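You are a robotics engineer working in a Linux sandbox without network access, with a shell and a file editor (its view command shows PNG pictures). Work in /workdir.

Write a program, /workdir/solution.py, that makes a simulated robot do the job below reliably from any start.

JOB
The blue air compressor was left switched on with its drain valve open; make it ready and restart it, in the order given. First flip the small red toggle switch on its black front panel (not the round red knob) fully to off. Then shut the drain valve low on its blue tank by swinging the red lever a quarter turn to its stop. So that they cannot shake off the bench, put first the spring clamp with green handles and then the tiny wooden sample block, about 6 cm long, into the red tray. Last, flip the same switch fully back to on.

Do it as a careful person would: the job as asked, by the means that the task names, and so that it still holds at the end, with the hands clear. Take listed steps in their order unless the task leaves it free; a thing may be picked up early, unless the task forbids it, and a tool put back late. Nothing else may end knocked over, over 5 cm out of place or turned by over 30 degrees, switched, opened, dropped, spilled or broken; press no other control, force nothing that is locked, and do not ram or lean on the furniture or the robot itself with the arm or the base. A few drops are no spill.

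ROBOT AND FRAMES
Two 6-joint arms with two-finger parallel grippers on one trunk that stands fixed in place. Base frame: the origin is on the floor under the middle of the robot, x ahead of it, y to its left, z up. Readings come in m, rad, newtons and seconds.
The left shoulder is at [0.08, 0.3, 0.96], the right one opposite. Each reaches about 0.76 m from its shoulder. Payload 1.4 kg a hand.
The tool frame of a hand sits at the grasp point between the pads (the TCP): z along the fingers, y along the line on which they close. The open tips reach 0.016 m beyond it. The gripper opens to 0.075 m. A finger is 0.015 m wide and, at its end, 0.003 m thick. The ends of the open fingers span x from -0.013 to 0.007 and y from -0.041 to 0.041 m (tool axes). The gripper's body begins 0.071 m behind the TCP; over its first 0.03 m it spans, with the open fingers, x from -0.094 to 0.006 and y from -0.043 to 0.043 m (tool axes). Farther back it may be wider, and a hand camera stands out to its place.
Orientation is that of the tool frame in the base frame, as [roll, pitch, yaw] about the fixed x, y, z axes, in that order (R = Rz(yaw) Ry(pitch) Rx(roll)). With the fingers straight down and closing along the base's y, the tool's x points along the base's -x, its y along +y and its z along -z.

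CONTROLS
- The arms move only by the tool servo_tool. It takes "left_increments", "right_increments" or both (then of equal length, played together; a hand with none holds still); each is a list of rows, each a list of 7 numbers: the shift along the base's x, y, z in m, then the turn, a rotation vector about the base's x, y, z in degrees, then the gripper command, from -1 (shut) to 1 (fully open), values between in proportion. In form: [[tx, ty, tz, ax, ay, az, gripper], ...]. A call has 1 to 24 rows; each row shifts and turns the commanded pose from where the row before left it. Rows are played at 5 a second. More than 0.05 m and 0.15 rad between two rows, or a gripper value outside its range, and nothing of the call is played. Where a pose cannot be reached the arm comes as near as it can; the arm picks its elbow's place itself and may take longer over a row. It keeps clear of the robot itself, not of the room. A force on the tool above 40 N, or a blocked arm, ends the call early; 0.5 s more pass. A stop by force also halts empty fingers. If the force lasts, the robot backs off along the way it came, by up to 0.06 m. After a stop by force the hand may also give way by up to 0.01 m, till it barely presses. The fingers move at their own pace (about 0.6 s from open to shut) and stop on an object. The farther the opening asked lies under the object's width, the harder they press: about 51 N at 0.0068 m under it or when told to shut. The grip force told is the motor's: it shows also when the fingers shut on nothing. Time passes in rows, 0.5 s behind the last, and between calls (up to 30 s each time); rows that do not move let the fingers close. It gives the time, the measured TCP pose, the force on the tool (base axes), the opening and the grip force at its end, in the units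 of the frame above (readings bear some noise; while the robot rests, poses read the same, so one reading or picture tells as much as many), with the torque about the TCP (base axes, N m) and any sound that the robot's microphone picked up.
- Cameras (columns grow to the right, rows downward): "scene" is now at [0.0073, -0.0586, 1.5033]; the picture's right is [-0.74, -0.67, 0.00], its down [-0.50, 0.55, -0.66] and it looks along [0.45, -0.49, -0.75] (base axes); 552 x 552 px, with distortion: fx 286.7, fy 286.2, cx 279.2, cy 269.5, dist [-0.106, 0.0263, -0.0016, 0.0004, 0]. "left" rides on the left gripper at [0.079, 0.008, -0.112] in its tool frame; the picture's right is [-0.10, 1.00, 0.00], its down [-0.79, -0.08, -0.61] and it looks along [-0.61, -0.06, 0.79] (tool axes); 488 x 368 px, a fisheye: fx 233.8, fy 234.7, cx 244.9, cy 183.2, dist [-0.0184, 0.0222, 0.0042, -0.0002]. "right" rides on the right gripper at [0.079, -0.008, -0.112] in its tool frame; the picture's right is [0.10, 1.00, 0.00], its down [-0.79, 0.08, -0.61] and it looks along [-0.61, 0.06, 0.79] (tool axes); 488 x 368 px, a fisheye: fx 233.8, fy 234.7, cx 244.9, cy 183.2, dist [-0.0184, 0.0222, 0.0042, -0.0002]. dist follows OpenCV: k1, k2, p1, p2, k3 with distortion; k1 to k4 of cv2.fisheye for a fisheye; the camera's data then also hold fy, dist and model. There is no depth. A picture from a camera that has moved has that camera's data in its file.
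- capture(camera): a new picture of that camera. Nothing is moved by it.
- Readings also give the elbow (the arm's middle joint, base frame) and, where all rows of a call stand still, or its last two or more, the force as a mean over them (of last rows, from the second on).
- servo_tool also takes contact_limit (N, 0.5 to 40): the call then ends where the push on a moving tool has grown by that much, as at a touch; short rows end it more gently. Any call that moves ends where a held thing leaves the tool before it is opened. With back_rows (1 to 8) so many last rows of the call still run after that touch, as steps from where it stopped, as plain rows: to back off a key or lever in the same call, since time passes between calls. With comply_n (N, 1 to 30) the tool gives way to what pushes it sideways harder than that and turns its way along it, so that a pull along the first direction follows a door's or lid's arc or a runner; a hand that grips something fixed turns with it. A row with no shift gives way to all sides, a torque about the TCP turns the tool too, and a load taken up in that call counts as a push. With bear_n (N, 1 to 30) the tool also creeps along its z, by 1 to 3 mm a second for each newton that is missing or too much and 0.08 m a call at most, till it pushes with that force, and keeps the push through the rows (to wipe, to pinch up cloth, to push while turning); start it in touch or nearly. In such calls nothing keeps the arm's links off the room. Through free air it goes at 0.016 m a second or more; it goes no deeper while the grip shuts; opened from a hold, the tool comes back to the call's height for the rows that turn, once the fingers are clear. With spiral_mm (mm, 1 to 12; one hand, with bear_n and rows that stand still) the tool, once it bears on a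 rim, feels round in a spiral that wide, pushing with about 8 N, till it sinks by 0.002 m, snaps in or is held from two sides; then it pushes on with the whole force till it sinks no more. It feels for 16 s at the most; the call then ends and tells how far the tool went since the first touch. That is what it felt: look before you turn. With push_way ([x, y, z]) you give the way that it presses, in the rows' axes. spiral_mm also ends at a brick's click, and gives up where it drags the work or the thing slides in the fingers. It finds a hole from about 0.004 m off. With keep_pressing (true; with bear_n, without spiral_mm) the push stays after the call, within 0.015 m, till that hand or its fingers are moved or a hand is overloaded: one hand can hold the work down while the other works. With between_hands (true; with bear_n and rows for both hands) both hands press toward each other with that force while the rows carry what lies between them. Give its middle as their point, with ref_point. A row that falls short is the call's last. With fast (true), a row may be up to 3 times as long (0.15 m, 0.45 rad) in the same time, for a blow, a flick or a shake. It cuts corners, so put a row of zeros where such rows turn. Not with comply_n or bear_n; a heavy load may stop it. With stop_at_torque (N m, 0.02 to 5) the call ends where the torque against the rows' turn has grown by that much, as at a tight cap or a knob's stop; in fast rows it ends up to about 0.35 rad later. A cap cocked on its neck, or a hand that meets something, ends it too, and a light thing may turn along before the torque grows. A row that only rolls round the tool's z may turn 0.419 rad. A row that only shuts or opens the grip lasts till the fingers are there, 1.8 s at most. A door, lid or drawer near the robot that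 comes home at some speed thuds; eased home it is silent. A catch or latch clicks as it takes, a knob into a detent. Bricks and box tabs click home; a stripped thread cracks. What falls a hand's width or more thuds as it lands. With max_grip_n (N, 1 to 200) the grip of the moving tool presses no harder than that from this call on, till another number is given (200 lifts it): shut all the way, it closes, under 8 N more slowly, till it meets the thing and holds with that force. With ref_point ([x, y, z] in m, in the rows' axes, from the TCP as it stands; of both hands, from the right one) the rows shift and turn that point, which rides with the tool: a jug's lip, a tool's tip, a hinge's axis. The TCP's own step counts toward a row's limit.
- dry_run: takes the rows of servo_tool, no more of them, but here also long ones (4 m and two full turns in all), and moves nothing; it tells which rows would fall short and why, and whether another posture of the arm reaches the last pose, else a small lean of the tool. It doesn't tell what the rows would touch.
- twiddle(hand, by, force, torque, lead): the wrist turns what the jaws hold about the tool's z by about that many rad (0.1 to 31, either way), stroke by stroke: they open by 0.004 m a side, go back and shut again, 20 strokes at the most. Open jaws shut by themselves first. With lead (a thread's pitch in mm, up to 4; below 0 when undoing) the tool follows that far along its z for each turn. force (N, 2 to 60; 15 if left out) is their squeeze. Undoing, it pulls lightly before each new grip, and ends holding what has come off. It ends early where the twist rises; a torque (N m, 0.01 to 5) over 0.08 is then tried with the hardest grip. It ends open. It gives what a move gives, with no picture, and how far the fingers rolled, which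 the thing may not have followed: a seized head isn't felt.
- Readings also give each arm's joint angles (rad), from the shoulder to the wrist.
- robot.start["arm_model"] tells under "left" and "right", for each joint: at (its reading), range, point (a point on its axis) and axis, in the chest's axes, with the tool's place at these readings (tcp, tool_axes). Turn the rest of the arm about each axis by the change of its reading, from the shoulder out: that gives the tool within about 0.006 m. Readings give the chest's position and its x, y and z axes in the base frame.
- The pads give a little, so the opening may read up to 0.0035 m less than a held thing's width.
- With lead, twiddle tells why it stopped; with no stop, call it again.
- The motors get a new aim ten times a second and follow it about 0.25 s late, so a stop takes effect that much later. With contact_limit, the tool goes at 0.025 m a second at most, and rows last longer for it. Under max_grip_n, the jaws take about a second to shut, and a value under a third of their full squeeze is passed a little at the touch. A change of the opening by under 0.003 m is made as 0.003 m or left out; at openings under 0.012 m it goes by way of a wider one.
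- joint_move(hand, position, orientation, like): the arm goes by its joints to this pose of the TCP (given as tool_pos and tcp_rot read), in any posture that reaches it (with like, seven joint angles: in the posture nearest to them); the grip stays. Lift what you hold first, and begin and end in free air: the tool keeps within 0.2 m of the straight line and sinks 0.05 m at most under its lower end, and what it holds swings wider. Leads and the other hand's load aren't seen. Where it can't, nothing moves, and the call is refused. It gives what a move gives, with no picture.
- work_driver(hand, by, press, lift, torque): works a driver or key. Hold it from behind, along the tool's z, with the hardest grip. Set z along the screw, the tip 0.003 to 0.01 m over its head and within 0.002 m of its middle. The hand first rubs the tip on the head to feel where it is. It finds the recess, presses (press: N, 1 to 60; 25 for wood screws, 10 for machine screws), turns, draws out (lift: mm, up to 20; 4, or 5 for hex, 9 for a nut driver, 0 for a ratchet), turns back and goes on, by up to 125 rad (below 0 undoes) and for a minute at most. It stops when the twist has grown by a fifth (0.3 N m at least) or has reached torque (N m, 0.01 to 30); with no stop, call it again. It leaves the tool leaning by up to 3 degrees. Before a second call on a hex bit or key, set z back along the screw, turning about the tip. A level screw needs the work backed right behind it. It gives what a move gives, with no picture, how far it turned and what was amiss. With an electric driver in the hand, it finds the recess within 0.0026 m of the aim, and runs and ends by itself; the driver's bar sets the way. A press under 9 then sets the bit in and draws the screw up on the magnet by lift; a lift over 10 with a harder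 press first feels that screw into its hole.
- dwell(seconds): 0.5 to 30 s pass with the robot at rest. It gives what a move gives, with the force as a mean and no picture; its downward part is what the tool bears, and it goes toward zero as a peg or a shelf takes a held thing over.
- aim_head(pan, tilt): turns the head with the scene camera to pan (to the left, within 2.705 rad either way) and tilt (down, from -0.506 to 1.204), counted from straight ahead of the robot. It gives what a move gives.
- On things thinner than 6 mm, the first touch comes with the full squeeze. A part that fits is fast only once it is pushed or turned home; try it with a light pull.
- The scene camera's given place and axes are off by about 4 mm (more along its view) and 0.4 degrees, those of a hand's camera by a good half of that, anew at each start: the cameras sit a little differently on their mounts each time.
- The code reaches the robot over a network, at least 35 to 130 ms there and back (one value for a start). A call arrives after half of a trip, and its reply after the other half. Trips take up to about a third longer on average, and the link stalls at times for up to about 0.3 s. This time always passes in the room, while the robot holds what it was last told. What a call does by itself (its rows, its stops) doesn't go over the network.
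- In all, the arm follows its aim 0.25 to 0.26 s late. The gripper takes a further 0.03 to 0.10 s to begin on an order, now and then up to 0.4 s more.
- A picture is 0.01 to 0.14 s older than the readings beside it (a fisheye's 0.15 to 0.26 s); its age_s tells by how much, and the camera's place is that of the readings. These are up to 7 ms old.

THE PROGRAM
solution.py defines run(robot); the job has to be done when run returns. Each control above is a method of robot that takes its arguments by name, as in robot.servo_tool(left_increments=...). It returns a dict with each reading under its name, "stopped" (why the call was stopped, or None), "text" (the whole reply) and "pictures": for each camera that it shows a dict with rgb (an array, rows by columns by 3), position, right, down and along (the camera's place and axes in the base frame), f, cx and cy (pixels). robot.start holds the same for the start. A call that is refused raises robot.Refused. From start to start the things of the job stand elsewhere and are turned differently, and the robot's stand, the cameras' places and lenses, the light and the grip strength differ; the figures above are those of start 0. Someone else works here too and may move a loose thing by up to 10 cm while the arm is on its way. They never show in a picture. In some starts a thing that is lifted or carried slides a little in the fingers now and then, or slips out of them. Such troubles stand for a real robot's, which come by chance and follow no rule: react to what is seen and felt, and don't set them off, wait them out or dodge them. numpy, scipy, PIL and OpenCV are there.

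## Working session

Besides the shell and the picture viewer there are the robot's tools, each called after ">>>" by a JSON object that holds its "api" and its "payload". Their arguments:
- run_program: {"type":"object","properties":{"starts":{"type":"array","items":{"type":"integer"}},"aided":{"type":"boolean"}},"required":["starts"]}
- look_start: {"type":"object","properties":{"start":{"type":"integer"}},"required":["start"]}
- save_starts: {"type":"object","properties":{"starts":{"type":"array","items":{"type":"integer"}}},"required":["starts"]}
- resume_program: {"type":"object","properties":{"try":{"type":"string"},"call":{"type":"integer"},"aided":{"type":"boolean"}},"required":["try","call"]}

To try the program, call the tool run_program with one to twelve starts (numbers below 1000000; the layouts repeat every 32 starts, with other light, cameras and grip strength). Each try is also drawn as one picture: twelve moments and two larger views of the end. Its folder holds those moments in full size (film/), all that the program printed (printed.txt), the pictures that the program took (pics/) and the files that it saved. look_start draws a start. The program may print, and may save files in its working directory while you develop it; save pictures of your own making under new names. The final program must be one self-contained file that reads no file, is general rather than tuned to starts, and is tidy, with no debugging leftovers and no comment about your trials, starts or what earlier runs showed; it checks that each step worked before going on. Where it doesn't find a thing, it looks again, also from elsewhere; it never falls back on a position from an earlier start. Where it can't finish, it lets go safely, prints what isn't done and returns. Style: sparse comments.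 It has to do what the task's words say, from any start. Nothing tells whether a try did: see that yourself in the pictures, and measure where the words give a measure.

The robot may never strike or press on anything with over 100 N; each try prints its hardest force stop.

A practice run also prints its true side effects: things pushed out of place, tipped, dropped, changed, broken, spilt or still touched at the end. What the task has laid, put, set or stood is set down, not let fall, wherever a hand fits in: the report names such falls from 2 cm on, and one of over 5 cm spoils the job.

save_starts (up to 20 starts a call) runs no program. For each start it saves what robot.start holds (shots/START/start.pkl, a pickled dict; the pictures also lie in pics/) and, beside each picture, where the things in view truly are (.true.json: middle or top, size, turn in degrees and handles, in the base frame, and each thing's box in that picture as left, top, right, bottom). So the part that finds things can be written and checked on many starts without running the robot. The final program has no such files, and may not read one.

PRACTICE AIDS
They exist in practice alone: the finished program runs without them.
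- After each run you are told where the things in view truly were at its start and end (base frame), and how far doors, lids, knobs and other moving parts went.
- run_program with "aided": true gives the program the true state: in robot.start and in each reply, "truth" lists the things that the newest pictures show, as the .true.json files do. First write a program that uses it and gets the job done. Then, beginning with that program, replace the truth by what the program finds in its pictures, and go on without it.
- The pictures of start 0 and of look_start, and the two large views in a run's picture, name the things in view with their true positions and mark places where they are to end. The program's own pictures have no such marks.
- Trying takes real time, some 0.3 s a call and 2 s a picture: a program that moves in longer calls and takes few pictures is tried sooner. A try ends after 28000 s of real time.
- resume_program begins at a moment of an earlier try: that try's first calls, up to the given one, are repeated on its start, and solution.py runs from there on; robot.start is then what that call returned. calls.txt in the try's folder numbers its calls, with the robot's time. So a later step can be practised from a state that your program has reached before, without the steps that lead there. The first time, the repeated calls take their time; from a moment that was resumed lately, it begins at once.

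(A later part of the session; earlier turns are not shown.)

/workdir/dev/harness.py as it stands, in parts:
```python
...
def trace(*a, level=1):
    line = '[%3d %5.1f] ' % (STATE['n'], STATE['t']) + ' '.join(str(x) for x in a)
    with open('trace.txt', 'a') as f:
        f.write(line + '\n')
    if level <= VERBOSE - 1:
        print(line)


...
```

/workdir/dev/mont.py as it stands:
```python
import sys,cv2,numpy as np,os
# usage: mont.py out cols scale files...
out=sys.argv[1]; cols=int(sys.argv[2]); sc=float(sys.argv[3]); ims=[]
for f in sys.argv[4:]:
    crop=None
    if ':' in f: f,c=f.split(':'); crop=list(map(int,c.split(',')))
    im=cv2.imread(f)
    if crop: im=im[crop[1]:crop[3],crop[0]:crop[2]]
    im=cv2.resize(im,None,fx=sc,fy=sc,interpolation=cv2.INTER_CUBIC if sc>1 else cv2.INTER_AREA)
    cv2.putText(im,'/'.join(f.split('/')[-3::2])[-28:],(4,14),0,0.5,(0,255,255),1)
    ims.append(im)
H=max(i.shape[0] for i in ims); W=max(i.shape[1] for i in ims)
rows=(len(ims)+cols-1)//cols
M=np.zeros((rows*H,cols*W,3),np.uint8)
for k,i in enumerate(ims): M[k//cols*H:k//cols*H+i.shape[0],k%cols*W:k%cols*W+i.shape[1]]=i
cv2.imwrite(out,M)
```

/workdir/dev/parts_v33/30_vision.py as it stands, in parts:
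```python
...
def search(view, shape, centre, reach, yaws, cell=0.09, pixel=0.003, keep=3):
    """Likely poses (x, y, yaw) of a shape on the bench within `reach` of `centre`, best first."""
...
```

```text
truly, parts that move: compressor switch turns from -24 (shut) to 24 (open) degrees: 24 at the start, -24 to 24 on the way, 24 at the end; tank drain valve turns from 0 (shut) to 90 (open) degrees: 90 at the start, -0 to 90 on the way, -0 at the end; nailer safety nose slides from 0 (shut) to 6 (open) mm: -0 at the start, -0 to -0 on the way, -0 at the end; nailer magazine slides from 0 (shut) to 110 (open) mm: 0 at the start, 0 to 0 on the way, 0 at the end; vise screw turns from 0 (shut) to 7200 (open) degrees: 3547.5 at the start, 3547.5 to 3547.5 on the way, 3547.5 at the end; spring clamp handle turns from 0 (shut) to 38 (open) degrees: -0 at the start, -0 to 7.6 on the way, -0 at the end; pulls drawer slides from 0 (shut) to 328 (open) mm: 0 at the start, 0 to 0 on the way, 0 at the end; hinges drawer slides from 0 (shut) to 328 (open) mm: 0 at the start, 0 to 0 on the way, 0 at the end
Done: switch off
Done: drain valve shut
Done: clamp into the tray
Done: block into the tray
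Done: switch on

start 1119: the program ran to its end; ended at 367 s after 207 calls; force stops 0; side effects: none; picture: runs/055_start1119/film.png
truly, at the start (base frame, m): compressor switch middle [0.731, -0.02, 1.064], turned to 24.0 degrees (shut -24.0, open 24.0); tank drain valve middle [0.737, 0.01, 0.951], turned to 90.0 degrees (shut 0.0, open 90.0); spring clamp middle [0.57, 0.161, 0.89], turned -12.0 degrees; reject tray middle [0.558, -0.145, 0.91], turned 90.0 degrees; oak sample middle [0.436, -0.105, 0.889], turned -98.0 degrees; nailer safety nose middle [0.44, -0.292, 0.906], slid to -0.0 (shut 0.0, open 0.006); brad nailer middle [0.537, -0.395, 0.906], turned 90.0 degrees; newel block middle [0.53, 0.3, 0.924], turned -10.0 degrees; nailer magazine middle [0.56, -0.301, 0.904], slid to 0.0 (shut 0.0, open 0.11); pulls drawer middle [0.564, -0.223, 0.761], slid to 0.0 (shut 0.0, open 0.328); hinges drawer middle [0.564, 0.393, 0.761], slid to 0.0 (shut 0.0, open 0.328); spring clamp handle middle [0.571, 0.121, 0.89], turned to -0.0 degrees (shut 0.0, open 38.0)
truly, at the end (base frame, m): compressor switch middle [0.731, -0.02, 1.064], turned to 24.0 degrees (shut -24.0, open 24.0); tank drain valve middle [0.738, -0.01, 0.931], turned to -0.0 degrees (shut 0.0, open 90.0); spring clamp middle [0.6, -0.135, 0.894], turned -76.0 degrees; reject tray middle [0.558, -0.145, 0.91], turned 90.0 degrees; oak sample middle [0.525, -0.187, 0.893], turned -90.0 degrees; vise jaw middle [0.32, 0.6, 0.955], slid to 0.0493 (shut 0.0, open 0.1); nailer trigger middle [0.494, -0.415, 0.906], slid to -0.0 (shut 0.0, open 0.006); brad nailer middle [0.537, -0.395, 0.906], turned 90.0 degrees; vise screw middle [0.251, 0.568, 0.888], turned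 to 3547.5 degrees (shut 0.0, open 7200.0); nailer safety nose middle [0.44, -0.292, 0.906], slid to -0.0 (shut 0.0, open 0.006); nailer magazine middle [0.56, -0.301, 0.904], slid to 0.0 (shut 0.0, open 0.11); newel block middle [0.53, 0.3, 0.924], turned -10.0 degrees; niche back middle [0.43, -0.75, 0.886], turned -93.0 degrees; nailer magazine catch middle [0.625, -0.286, 0.906], turned to -0.0 degrees (shut 0.0, open 14.0)
truly, parts that move: compressor switch turns from -24 (shut) to 24 (open) degrees: 24 at the start, -24 to 24 on the way, 24 at the end; tank drain valve turns from 0 (shut) to 90 (open) degrees: 90 at the start, -0 to 90 on the way, -0 at the end; nailer safety nose slides from 0 (shut) to 6 (open) mm: -0 at the start, -0 to -0 on the way, -0 at the end; nailer magazine slides from 0 (shut) to 110 (open) mm: 0 at the start, 0 to 0 on the way, 0 at the end; pulls drawer slides from 0 (shut) to 328 (open) mm: 0 at the start, 0 to 0 on the way, 0 at the end; hinges drawer slides from 0 (shut) to 328 (open) mm: 0 at the start, 0 to 0 on the way, 0 at the end; spring clamp handle turns from 0 (shut) to 38 (open) degrees: -0 at the start, -0 to -0 on the way, -0 at the end; safety valve ring slides from 0 (shut) to 8 (open) mm: -0 at the start, -0 to -0 on the way, -0 at the end
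Done: switch off
Done: drain valve shut
Done: clamp into the tray
Done: block into the tray
Done: switch on

start 1120: the program ran to its end; ended at 389 s after 181 calls; force stops 0; side effects: none; picture: runs/055_start1120/film.png
truly, at the start (base frame, m): tank drain valve middle [0.634, -0.621, 0.951], turned to 90.0 degrees (shut 0.0, open 90.0); spring clamp middle [0.391, -0.35, 0.89], turned 75.0 degrees; reject tray middle [0.398, -0.603, 0.91], turned 45.0 degrees; oak sample middle [0.317, -0.47, 0.889], turned 48.0 degrees; spring clamp handle middle [0.432, -0.352, 0.89], turned to -0.0 degrees (shut 0.0, open 38.0); vise screw middle [0.685, 0.118, 0.888], turned to 3547.5 degrees (shut 0.0, open 7200.0); pulls drawer middle [0.347, -0.662, 0.761], slid to 0.0 (shut 0.0, open 0.328); newel block middle [0.693, -0.269, 0.924], turned -55.0 degrees; nailer magazine middle [0.289, -0.714, 0.904], slid to 0.0 (shut 0.0, open 0.11); vise jaw middle [0.757, 0.092, 0.955], slid to 0.0493 (shut 0.0, open 0.1)
truly, at the end (base frame, m): tank drain valve middle [0.621, -0.634, 0.931], turned to -0.0 degrees (shut 0.0, open 90.0); spring clamp middle [0.358, -0.595, 0.894], turned 75.0 degrees; reject tray middle [0.398, -0.603, 0.91], turned 45.0 degrees; oak sample middle [0.452, -0.568, 0.893], turned -106.0 degrees; brad nailer middle [0.206, -0.765, 0.906], turned 45.0 degrees; nailer magazine middle [0.289, -0.714, 0.904], slid to 0.0 (shut 0.0, open 0.11); nailer magazine catch middle [0.345, -0.751, 0.906], turned to -0.0 degrees (shut 0.0, open 14.0); spring clamp handle middle [0.398, -0.597, 0.894], turned to -0.0 degrees (shut 0.0, open 38.0)
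truly, parts that move: tank drain valve turns from 0 (shut) to 90 (open) degrees: 90 at the start, -0 to 90 on the way, -0 at the end; spring clamp handle turns from 0 (shut) to 38 (open) degrees: -0 at the start, -0 to -0 on the way, -0 at the end; vise screw turns from 0 (shut) to 7200 (open) degrees: 3547.5 at the start, 3547.5 to 3547.5 on the way, 3547.5 at the end; pulls drawer slides from 0 (shut) to 328 (open) mm: 0 at the start, 0 to 0 on the way, 0 at the end; nailer magazine slides from 0 (shut) to 110 (open) mm: 0 at the start, 0 to 0 on the way, 0 at the end; vise jaw slides from 0 (shut) to 100 (open) mm: 49.3 at the start, 49.3 to 49.3 on the way, 49.3 at the end; air regulator knob turns from -90 (shut) to 90 (open) degrees: 45 at the start, 45 to 45 on the way, 45 at the end; safety valve ring slides from 0 (shut) to 8 (open) mm: -0 at the start, -0 to -0 on the way, -0 at the end
Done: switch off
Done: drain valve shut
Done: clamp into the tray
Done: block into the tray
Done: switch on

start 1121: the program ran to its end; ended at 304 s after 184 calls; force stops 0; side effects: none; picture: runs/055_start1121/film.png
truly, at the start (base frame, m): compressor switch middle [0.731, 0.13, 1.064], turned to 24.0 degrees (shut -24.0, open 24.0); tank drain valve middle [0.737, 0.16, 0.951], turned to 90.0 degrees (shut 0.0, open 90.0); spring clamp middle [0.504, 0.248, 0.89], turned 156.0 degrees; reject tray middle [0.558, 0.005, 0.91], turned 90.0 degrees; oak sample middle [0.386, 0.098, 0.889], turned -127.0 degrees; nailer trigger middle [0.494, -0.265, 0.906], slid to -0.0 (shut 0.0, open 0.006); brad nailer middle [0.537, -0.245, 0.906], turned 90.0 degrees; spring clamp handle middle [0.513, 0.287, 0.89], turned to -0.0 degrees (shut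 0.0, open 38.0); nailer safety nose middle [0.44, -0.142, 0.906], slid to -0.0 (shut 0.0, open 0.006); newel block middle [0.53, 0.45, 0.924], turned -10.0 degrees; nailer magazine middle [0.56, -0.151, 0.904], slid to 0.0 (shut 0.0, open 0.11); niche back middle [0.43, -0.6, 0.886], turned -93.0 degrees; nailer magazine catch middle [0.625, -0.136, 0.906], turned to -0.0 degrees (shut 0.0, open 14.0); pulls drawer middle [0.564, -0.073, 0.761], slid to 0.0 (shut 0.0, open 0.328); hinges drawer middle [0.564, 0.543, 0.761], slid to 0.0 (shut 0.0, open 0.328)
truly, at the end (base frame, m): compressor switch middle [0.731, 0.13, 1.064], turned to 24.0 degrees (shut -24.0, open 24.0); tank drain valve middle [0.737, 0.141, 0.931], turned to -0.0 degrees (shut 0.0, open 90.0); spring clamp middle [0.545, 0.014, 0.894], turned 89.0 degrees; reject tray middle [0.558, 0.009, 0.91], turned 89.0 degrees; oak sample middle [0.512, 0.061, 0.893], turned -91.0 degrees; vise jaw middle [0.32, 0.75, 0.955], slid to 0.0493 (shut 0.0, open 0.1); niche back middle [0.43, -0.6, 0.886], turned -93.0 degrees; vise screw middle [0.251, 0.718, 0.888], turned to 3547.5 degrees (shut 0.0, open 7200.0); brad nailer middle [0.537, -0.245, 0.906], turned 90.0 degrees; nailer trigger middle [0.494, -0.265, 0.906], slid to -0.0 (shut 0.0, open 0.006); staple gun lever middle [0.631, -0.654, 1.004], turned to -0.0 degrees (shut 0.0, open 24.0); newel block middle [0.53, 0.45, 0.924], turned -10.0 degrees; staple gun middle [0.63, -0.658, 0.927], turned -100.0 degrees; nailer safety nose middle [0.44, -0.142, 0.906], slid to -0.0 (shut 0.0, open 0.006)
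truly, parts that move: compressor switch turns from -24 (shut) to 24 (open) degrees: 24 at the start, -24 to 24 on the way, 24 at the end; tank drain valve turns from 0 (shut) to 90 (open) degrees: 90 at the start, -0 to 90 on the way, -0 at the end; nailer trigger slides from 0 (shut) to 6 (open) mm: -0 at the start, -0 to -0 on the way, -0 at the end; spring clamp handle turns from 0 (shut) to 38 (open) degrees: -0 at the start, -0 to -0 on the way, -0 at the end; nailer safety nose slides from 0 (shut) to 6 (open) mm: -0 at the start, -0 to -0 on the way, -0 at the end; nailer magazine slides from 0 (shut) to 110 (open) mm: 0 at the start, 0 to 0 on the way, 0 at the end; nailer magazine catch turns from 0 (shut) to 14 (open) degrees: -0 at the start, -0 to -0 on the way, -0 at the end; pulls drawer slides from 0 (shut) to 328 (open) mm: 0 at the start, 0 to 0 on the way, 0 at the end
Done: switch off
Done: drain valve shut
Done: clamp into the tray
Done: block into the tray
Done: switch on

start 1122: the program ran to its end; ended at 331 s after 191 calls; force stops 0; side effects: none; picture: runs/055_start1122/film.png
truly, at the start (base frame, m): compressor switch middle [0.731, 0.03, 1.064], turned to 24.0 degrees (shut -24.0, open 24.0); tank drain valve middle [0.737, 0.06, 0.951], turned to 90.0 degrees (shut 0.0, open 90.0); spring clamp middle [0.493, 0.161, 0.89], turned -113.0 degrees; reject tray middle [0.558, -0.095, 0.91], turned 90.0 degrees; oak sample middle [0.409, -0.001, 0.889], turned 176.0 degrees; nailer safety nose middle [0.44, -0.242, 0.906], slid to -0.0 (shut 0.0, open 0.006); spring clamp handle middle [0.454, 0.168, 0.89], turned to -0.0 degrees (shut 0.0, open 38.0); nailer trigger middle [0.494, -0.365, 0.906], slid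 to -0.0 (shut 0.0, open 0.006); brad nailer middle [0.537, -0.345, 0.906], turned 90.0 degrees; newel block middle [0.53, 0.35, 0.924], turned -10.0 degrees; nailer magazine middle [0.56, -0.251, 0.904], slid to 0.0 (shut 0.0, open 0.11); pulls drawer middle [0.564, -0.173, 0.761], slid to 0.0 (shut 0.0, open 0.328); hinges drawer middle [0.564, 0.443, 0.761], slid to 0.0 (shut 0.0, open 0.328); nailer magazine catch middle [0.625, -0.236, 0.906], turned to -0.0 degrees (shut 0.0, open 14.0); niche back middle [0.43, -0.7, 0.886], turned -93.0 degrees
truly, at the end (base frame, m): compressor switch middle [0.732, 0.029, 1.064], turned to 24.0 degrees (shut -24.0, open 24.0); tank drain valve middle [0.738, 0.04, 0.931], turned to -0.0 degrees (shut 0.0, open 90.0); spring clamp middle [0.603, -0.083, 0.894], turned -91.0 degrees; reject tray middle [0.558, -0.095, 0.91], turned 90.0 degrees; oak sample middle [0.518, -0.123, 0.893], turned 90.0 degrees; vise jaw middle [0.32, 0.65, 0.955], slid to 0.0493 (shut 0.0, open 0.1); vise screw middle [0.251, 0.618, 0.888], turned to 3547.5 degrees (shut 0.0, open 7200.0); nailer trigger middle [0.494, -0.365, 0.906], slid to -0.0 (shut 0.0, open 0.006); brad nailer middle [0.537, -0.345, 0.906], turned 90.0 degrees; newel block middle [0.53, 0.35, 0.924], turned -10.0 degrees; nailer safety nose middle [0.44, -0.242, 0.906], slid to -0.0 (shut 0.0, open 0.006); niche back middle [0.43, -0.7, 0.886], turned -93.0 degrees; nailer magazine middle [0.56, -0.251, 0.904], slid to 0.0 (shut 0.0, open 0.11); staple gun lever middle [0.631, -0.754, 1.004], turned to -0.0 degrees (shut 0.0, open 24.0)
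truly, parts that move: compressor switch turns from -24 (shut) to 24 (open) degrees: 24 at the start, -24 to 24 on the way, 24 at the end; tank drain valve turns from 0 (shut) to 90 (open) degrees: 90 at the start, -0 to 90 on the way, -0 at the end; nailer safety nose slides from 0 (shut) to 6 (open) mm: -0 at the start, -0 to -0 on the way, -0 at the end; spring clamp handle turns from 0 (shut) to 38 (open) degrees: -0 at the start, -0 to -0 on the way, -0 at the end; nailer trigger slides from 0 (shut) to 6 (open) mm: -0 at the start, -0 to -0 on the way, -0 at the end; nailer magazine slides from 0 (shut) to 110 (open) mm: 0 at the start, 0 to 0 on the way, 0 at the end; pulls drawer slides from 0 (shut) to 328 (open) mm: 0 at the start, 0 to 0 on the way, 0 at the end; hinges drawer slides from 0 (shut) to 328 (open) mm: 0 at the start, 0 to 0 on the way, 0 at the end
Done: switch off
Done: drain valve shut
Done: clamp into the tray
Done: block into the tray
Done: switch on

start 1123: the program ran to its end; ended at 308 s after 176 calls; force stops 0; side effects: none; picture: runs/055_start1123/film.png
truly, at the start (base frame, m): compressor switch middle [0.731, -0.02, 1.064], turned to 24.0 degrees (shut -24.0, open 24.0); tank drain valve middle [0.737, 0.01, 0.951], turned to 90.0 degrees (shut 0.0, open 90.0); spring clamp middle [0.485, 0.112, 0.89], turned -172.0 degrees; reject tray middle [0.558, -0.145, 0.91], turned 90.0 degrees; oak sample middle [0.396, 0.01, 0.889], turned -78.0 degrees; nailer safety nose middle [0.44, -0.292, 0.906], slid to -0.0 (shut 0.0, open 0.006); spring clamp handle middle [0.471, 0.15, 0.89], turned to -0.0 degrees (shut 0.0, open 38.0); newel block middle [0.53, 0.3, 0.924], turned -10.0 degrees; brad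 nailer middle [0.537, -0.395, 0.906], turned 90.0 degrees; nailer magazine middle [0.56, -0.301, 0.904], slid to 0.0 (shut 0.0, open 0.11); pulls drawer middle [0.564, -0.223, 0.761], slid to 0.0 (shut 0.0, open 0.328); hinges drawer middle [0.564, 0.393, 0.761], slid to 0.0 (shut 0.0, open 0.328)
truly, at the end (base frame, m): compressor switch middle [0.731, -0.02, 1.064], turned to 24.0 degrees (shut -24.0, open 24.0); tank drain valve middle [0.738, -0.01, 0.931], turned to -0.0 degrees (shut 0.0, open 90.0); spring clamp middle [0.603, -0.15, 0.894], turned -91.0 degrees; reject tray middle [0.558, -0.145, 0.91], turned 90.0 degrees; oak sample middle [0.518, -0.189, 0.893], turned -90.0 degrees; vise jaw middle [0.32, 0.6, 0.955], slid to 0.0493 (shut 0.0, open 0.1); vise screw middle [0.251, 0.568, 0.888], turned to 3547.5 degrees (shut 0.0, open 7200.0); nailer trigger middle [0.494, -0.415, 0.906], slid to -0.0 (shut 0.0, open 0.006); brad nailer middle [0.537, -0.395, 0.906], turned 90.0 degrees; nailer safety nose middle [0.44, -0.292, 0.906], slid to -0.0 (shut 0.0, open 0.006); newel block middle [0.53, 0.3, 0.924], turned -10.0 degrees; nailer magazine middle [0.56, -0.301, 0.904], slid to 0.0 (shut 0.0, open 0.11); niche back middle [0.43, -0.75, 0.886], turned -93.0 degrees; nailer magazine catch middle [0.625, -0.286, 0.906], turned to -0.0 degrees (shut 0.0, open 14.0)
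truly, parts that move: compressor switch turns from -24 (shut) to 24 (open) degrees: 24 at the start, -24 to 24 on the way, 24 at the end; tank drain valve turns from 0 (shut) to 90 (open) degrees: 90 at the start, -0 to 90 on the way, -0 at the end; nailer safety nose slides from 0 (shut) to 6 (open) mm: -0 at the start, -0 to -0 on the way, -0 at the end; spring clamp handle turns from 0 (shut) to 38 (open) degrees: -0 at the start, -0 to -0 on the way, -0 at the end; nailer magazine slides from 0 (shut) to 110 (open) mm: 0 at the start, 0 to 0 on the way, 0 at the end; pulls drawer slides from 0 (shut) to 328 (open) mm: 0 at the start, 0 to 0 on the way, 0 at the end; hinges drawer slides from 0 (shut) to 328 (open) mm: 0 at the start, 0 to 0 on the way, 0 at the end; vise jaw slides from 0 (shut) to 100 (open) mm: 49.3 at the start, 49.3 to 49.3 on the way, 49.3 at the end
Done: switch off
Done: drain valve shut
Done: clamp into the tray
Done: block into the tray
Done: switch on
```

```bash
cd /workdir; cmp solution.py dev/final_v5.py && echo same; for s in 1120 1112 1117; do ls runs/055_start$s/pics | grep png | sort -n | tr '\n' ' '; echo; done
```

```text
same
000_left.png 000_right.png 000_scene.png 008_scene.png 011_scene.png 015_right.png 018_right.png 038_right.png 042_right.png 045_right.png 068_right.png 072_right.png 075_right.png 093_right.png 099_scene.png 103_right.png 109_right.png 120_right.png 132_right.png 136_scene.png 140_scene.png 144_scene.png 149_right.png 152_right.png 156_right.png 160_right.png 171_right.png 173_right.png 184_right.png 189_right.png 192_right.png 210_right.png 
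000_left.png 000_right.png 000_scene.png 009_scene.png 014_scene.png 018_right.png 021_right.png 042_right.png 050_left.png 054_left.png 074_left.png 077_left.png 082_left.png 103_left.png 107_left.png 110_left.png 126_left.png 132_scene.png 136_right.png 140_right.png 145_right.png 148_right.png 160_right.png 174_right.png 179_right.png 184_scene.png 188_right.png 192_right.png 202_right.png 204_right.png 214_right.png 218_right.png 221_right.png 238_right.png 
000_left.png 000_right.png 000_scene.png 009_scene.png 013_scene.png 017_left.png 020_left.png 041_left.png 045_left.png 048_left.png 071_left.png 075_left.png 078_left.png 096_left.png 102_scene.png 106_left.png 110_left.png 123_scene.png 128_left.png 131_left.png 151_left.png 154_left.png 159_left.png 171_left.png 184_left.png 190_scene.png 194_left.png 199_left.png 215_left.png 217_left.png 228_left.png 231_left.png 236_left.png 239_left.png 257_left.png 
```

View /workdir/runs/055_start1120/film.png

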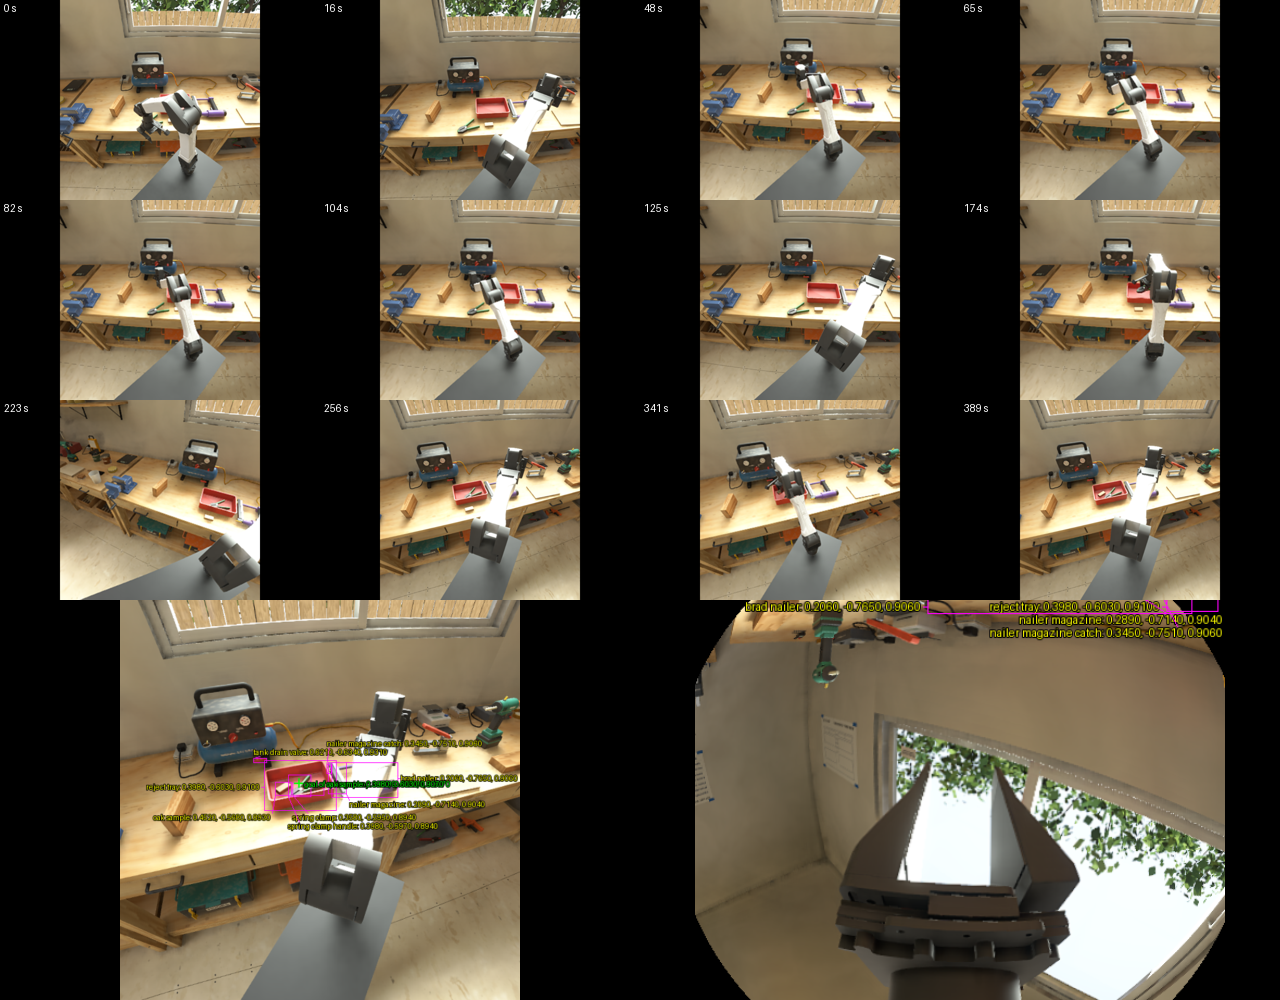

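```bash
cd /workdir; C=100,20,440,260; A=runs/055_start1120/pics; B=runs/055_start1112/pics; D=runs/055_start1117/pics; python dev/mont.py /tmp/m1.png 4 1.15 $A/015_right.png:$C $A/038_right.png:$C $A/189_right.png:$C $A/210_right.png:$C $B/074_left.png:$C $B/103_left.png:$C $B/110_left.png:$C $B/126_left.png:$C $D/106_left.png:$C $D/110_left.png:$C $D/128_left.png:$C $D/131_left.png:$C
```

```text
(no output)
```

View /tmp/m1.png

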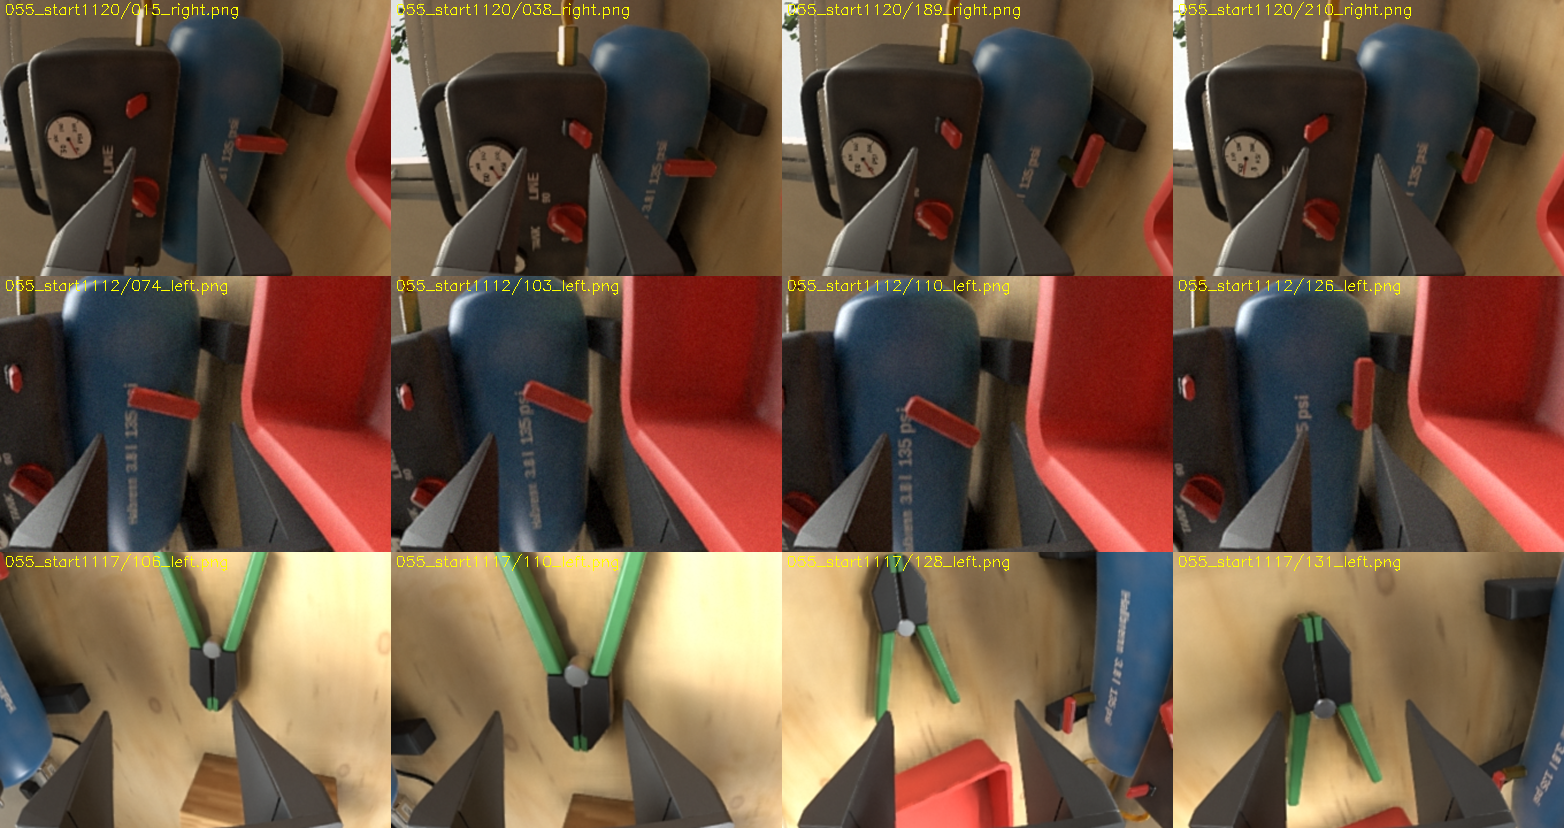

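```bash
cd /workdir; python - <<'EOF'
import glob,re,numpy as np
rows=[]
for f in sorted(glob.glob('runs/0[2-5]*/trace.txt')):
    if f.split('/')[1]<'028': continue
    cur=None
    for l in open(f):
        m=re.search(r'stroke (\w+) (\w+) from (-?\d+).*lead (\d+) turn (\d+)',l)
        if m: cur=dict(run=f.split('/')[1],frm=int(m[3]),lead=int(m[4]),turn=int(m[5]),tw=[]) if m[1]=='valve' else None
        m=re.search(r'twist (-?[\d.]+)',l)
        if m and cur: cur['tw'].append(float(m[1]))
        m=re.search(r'panel .* angles \[(.*?)\] true (\S+) (\S+)',l)
        if m and cur and cur['tw']:
            cur['seen']=float(m[1].split()[1]); cur['true']=float(m[3]); rows.append(cur); cur=None
near=[r for r in rows if r['true']<6]
print(len(rows),len(near))
for r in sorted(near,key=lambda r:r['tw'][-1]): print(r['run'],r['frm'],r['turn'],'n',len(r['tw']),'last',r['tw'][-3:],'seen',r['seen'],'true',r['true'])
EOF
```

```text
142 63
028_start105 54 11 n 2 last [0.038, 0.04] seen -0.7 true 0.4
047_start1048 47 11 n 2 last [0.032, 0.041] seen 1.6 true -0.0
047_start216 21 11 n 2 last [0.036, 0.041] seen -0.6 true -0.0
028_start56 30 11 n 2 last [0.047, 0.048] seen -0.8 true -0.0
042_start205 47 23 n 4 last [0.057, 0.056, 0.053] seen 0.9 true 1.2
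032_start152 12 11 n 2 last [0.042, 0.076] seen -0.8 true -0.0
034_start1019 12 11 n 2 last [0.039, 0.077] seen 0.1 true -0.0
054_start1110 55 46 n 8 last [0.11, 0.093, 0.082] seen -0.6 true -0.0
030_start136 61 23 n 4 last [0.035, 0.04, 0.086] seen -0.4 true -0.0
029_start128 53 29 n 5 last [0.049, 0.048, 0.095] seen -1.7 true -0.0
047_start219 53 17 n 3 last [0.041, 0.043, 0.101] seen -0.0 true -0.0
042_start219 54 17 n 3 last [0.045, 0.062, 0.102] seen -0.0 true -0.0
051_start1083 61 29 n 5 last [0.067, 0.103, 0.104] seen -0.2 true -0.0
028_start126 58 34 n 6 last [0.043, 0.091, 0.111] seen -1.0 true -0.0
028_start109 61 29 n 5 last [0.053, 0.052, 0.119] seen -0.9 true -0.0
032_start187 56 29 n 5 last [0.075, 0.115, 0.119] seen 0.3 true -0.0
029_start134 62 34 n 4 last [0.051, 0.088, 0.126] seen -1.6 true -0.0
042_start222 58 29 n 5 last [0.076, 0.111, 0.126] seen -1.3 true -0.0
030_start132 55 46 n 4 last [0.05, 0.106, 0.127] seen -1.1 true -0.0
042_start223 54 40 n 4 last [0.051, 0.114, 0.127] seen -0.2 true -0.0
029_start138 55 29 n 4 last [0.048, 0.085, 0.128] seen -0.2 true -0.0
042_start209 1 11 n 2 last [0.08, 0.128] seen 0.6 true -0.0
030_start130 47 23 n 3 last [0.051, 0.09, 0.129] seen -0.2 true -0.0
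030_start134 31 23 n 2 last [0.083, 0.129] seen -0.7 true -0.0
042_start209 55 46 n 5 last [0.062, 0.116, 0.129] seen 1.4 true -0.0
054_start1036 54 57 n 5 last [0.052, 0.094, 0.13] seen -1.9 true -0.0
030_start131 47 23 n 4 last [0.054, 0.105, 0.132] seen 0.2 true -0.0
029_start157 61 34 n 4 last [0.052, 0.104, 0.133] seen -0.8 true -0.0
030_start158 25 29 n 2 last [0.058, 0.133] seen -0.4 true -0.0
032_start188 46 40 n 5 last [0.117, 0.123, 0.133] seen 0.5 true -0.0
042_start194 50 40 n 4 last [0.04, 0.091, 0.133] seen -0.9 true -0.0
032_start136 21 17 n 3 last [0.054, 0.06, 0.134] seen -2.0 true -0.0
029_start139 54 29 n 4 last [0.05, 0.111, 0.135] seen -0.9 true -0.0
029_start140 49 29 n 4 last [0.052, 0.095, 0.135] seen -0.3 true -0.0
029_start145 46 29 n 4 last [0.05, 0.103, 0.136] seen 0.3 true -0.0
028_start42 53 23 n 4 last [0.051, 0.089, 0.138] seen -2.7 true -0.0
030_start135 55 46 n 6 last [0.041, 0.092, 0.138] seen 0.1 true -0.0
032_start175 47 29 n 4 last [0.043, 0.095, 0.138] seen -1.2 true -0.0
029_start133 47 29 n 4 last [0.05, 0.093, 0.139] seen 1.1 true -0.0
032_start191 48 29 n 4 last [0.041, 0.096, 0.139] seen 0.1 true -0.0
032_start173 53 34 n 4 last [0.076, 0.083, 0.14] seen -1.6 true -0.0
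028_start112 29 40 n 2 last [0.099, 0.141] seen -0.9 true -0.0
032_start183 1 11 n 2 last [0.085, 0.141] seen -0.0 true -0.0
047_start1048 2 11 n 2 last [0.078, 0.141] seen -1.6 true -0.0
047_start207 47 40 n 4 last [0.039, 0.107, 0.143] seen -1.3 true -0.0
030_start139 56 46 n 5 last [0.107, 0.124, 0.144] seen -0.7 true -0.0
054_start1041 52 40 n 5 last [0.04, 0.093, 0.144] seen -1.7 true -0.0
032_start183 45 17 n 3 last [0.071, 0.119, 0.145] seen 0.7 true -0.0
042_start198 49 46 n 4 last [0.065, 0.124, 0.145] seen 1.5 true -0.0
032_start174 47 29 n 4 last [0.053, 0.115, 0.147] seen -0.9 true -0.0
042_start217 54 52 n 8 last [0.047, 0.096, 0.147] seen 0.5 true -0.0
028_start62 23 17 n 2 last [0.093, 0.149] seen -0.9 true -0.0
042_start198 2 11 n 2 last [0.087, 0.149] seen 0.9 true -0.0
034_start1017 54 40 n 5 last [0.054, 0.116, 0.151] seen -1.1 true -0.0
029_start129 44 29 n 5 last [0.082, 0.123, 0.152] seen -0.9 true -0.0
029_start154 52 29 n 4 last [0.056, 0.115, 0.155] seen -2.0 true -0.0
029_start148 51 23 n 3 last [0.057, 0.124, 0.156] seen -1.3 true -0.0
029_start133 1 11 n 2 last [0.1, 0.159] seen -0.5 true -0.0
028_start87 12 17 n 3 last [0.038, 0.094, 0.161] seen 0.3 true -0.0
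030_start144 15 29 n 2 last [0.124, 0.163] seen -1.6 true -0.0
032_start169 47 29 n 4 last [0.066, 0.122, 0.166] seen -0.2 true -0.0
054_start1031 37 52 n 5 last [0.059, 0.115, 0.17] seen -0.1 true -0.0
042_start205 1 11 n 2 last [0.1, 0.171] seen 1.1 true -0.0
```

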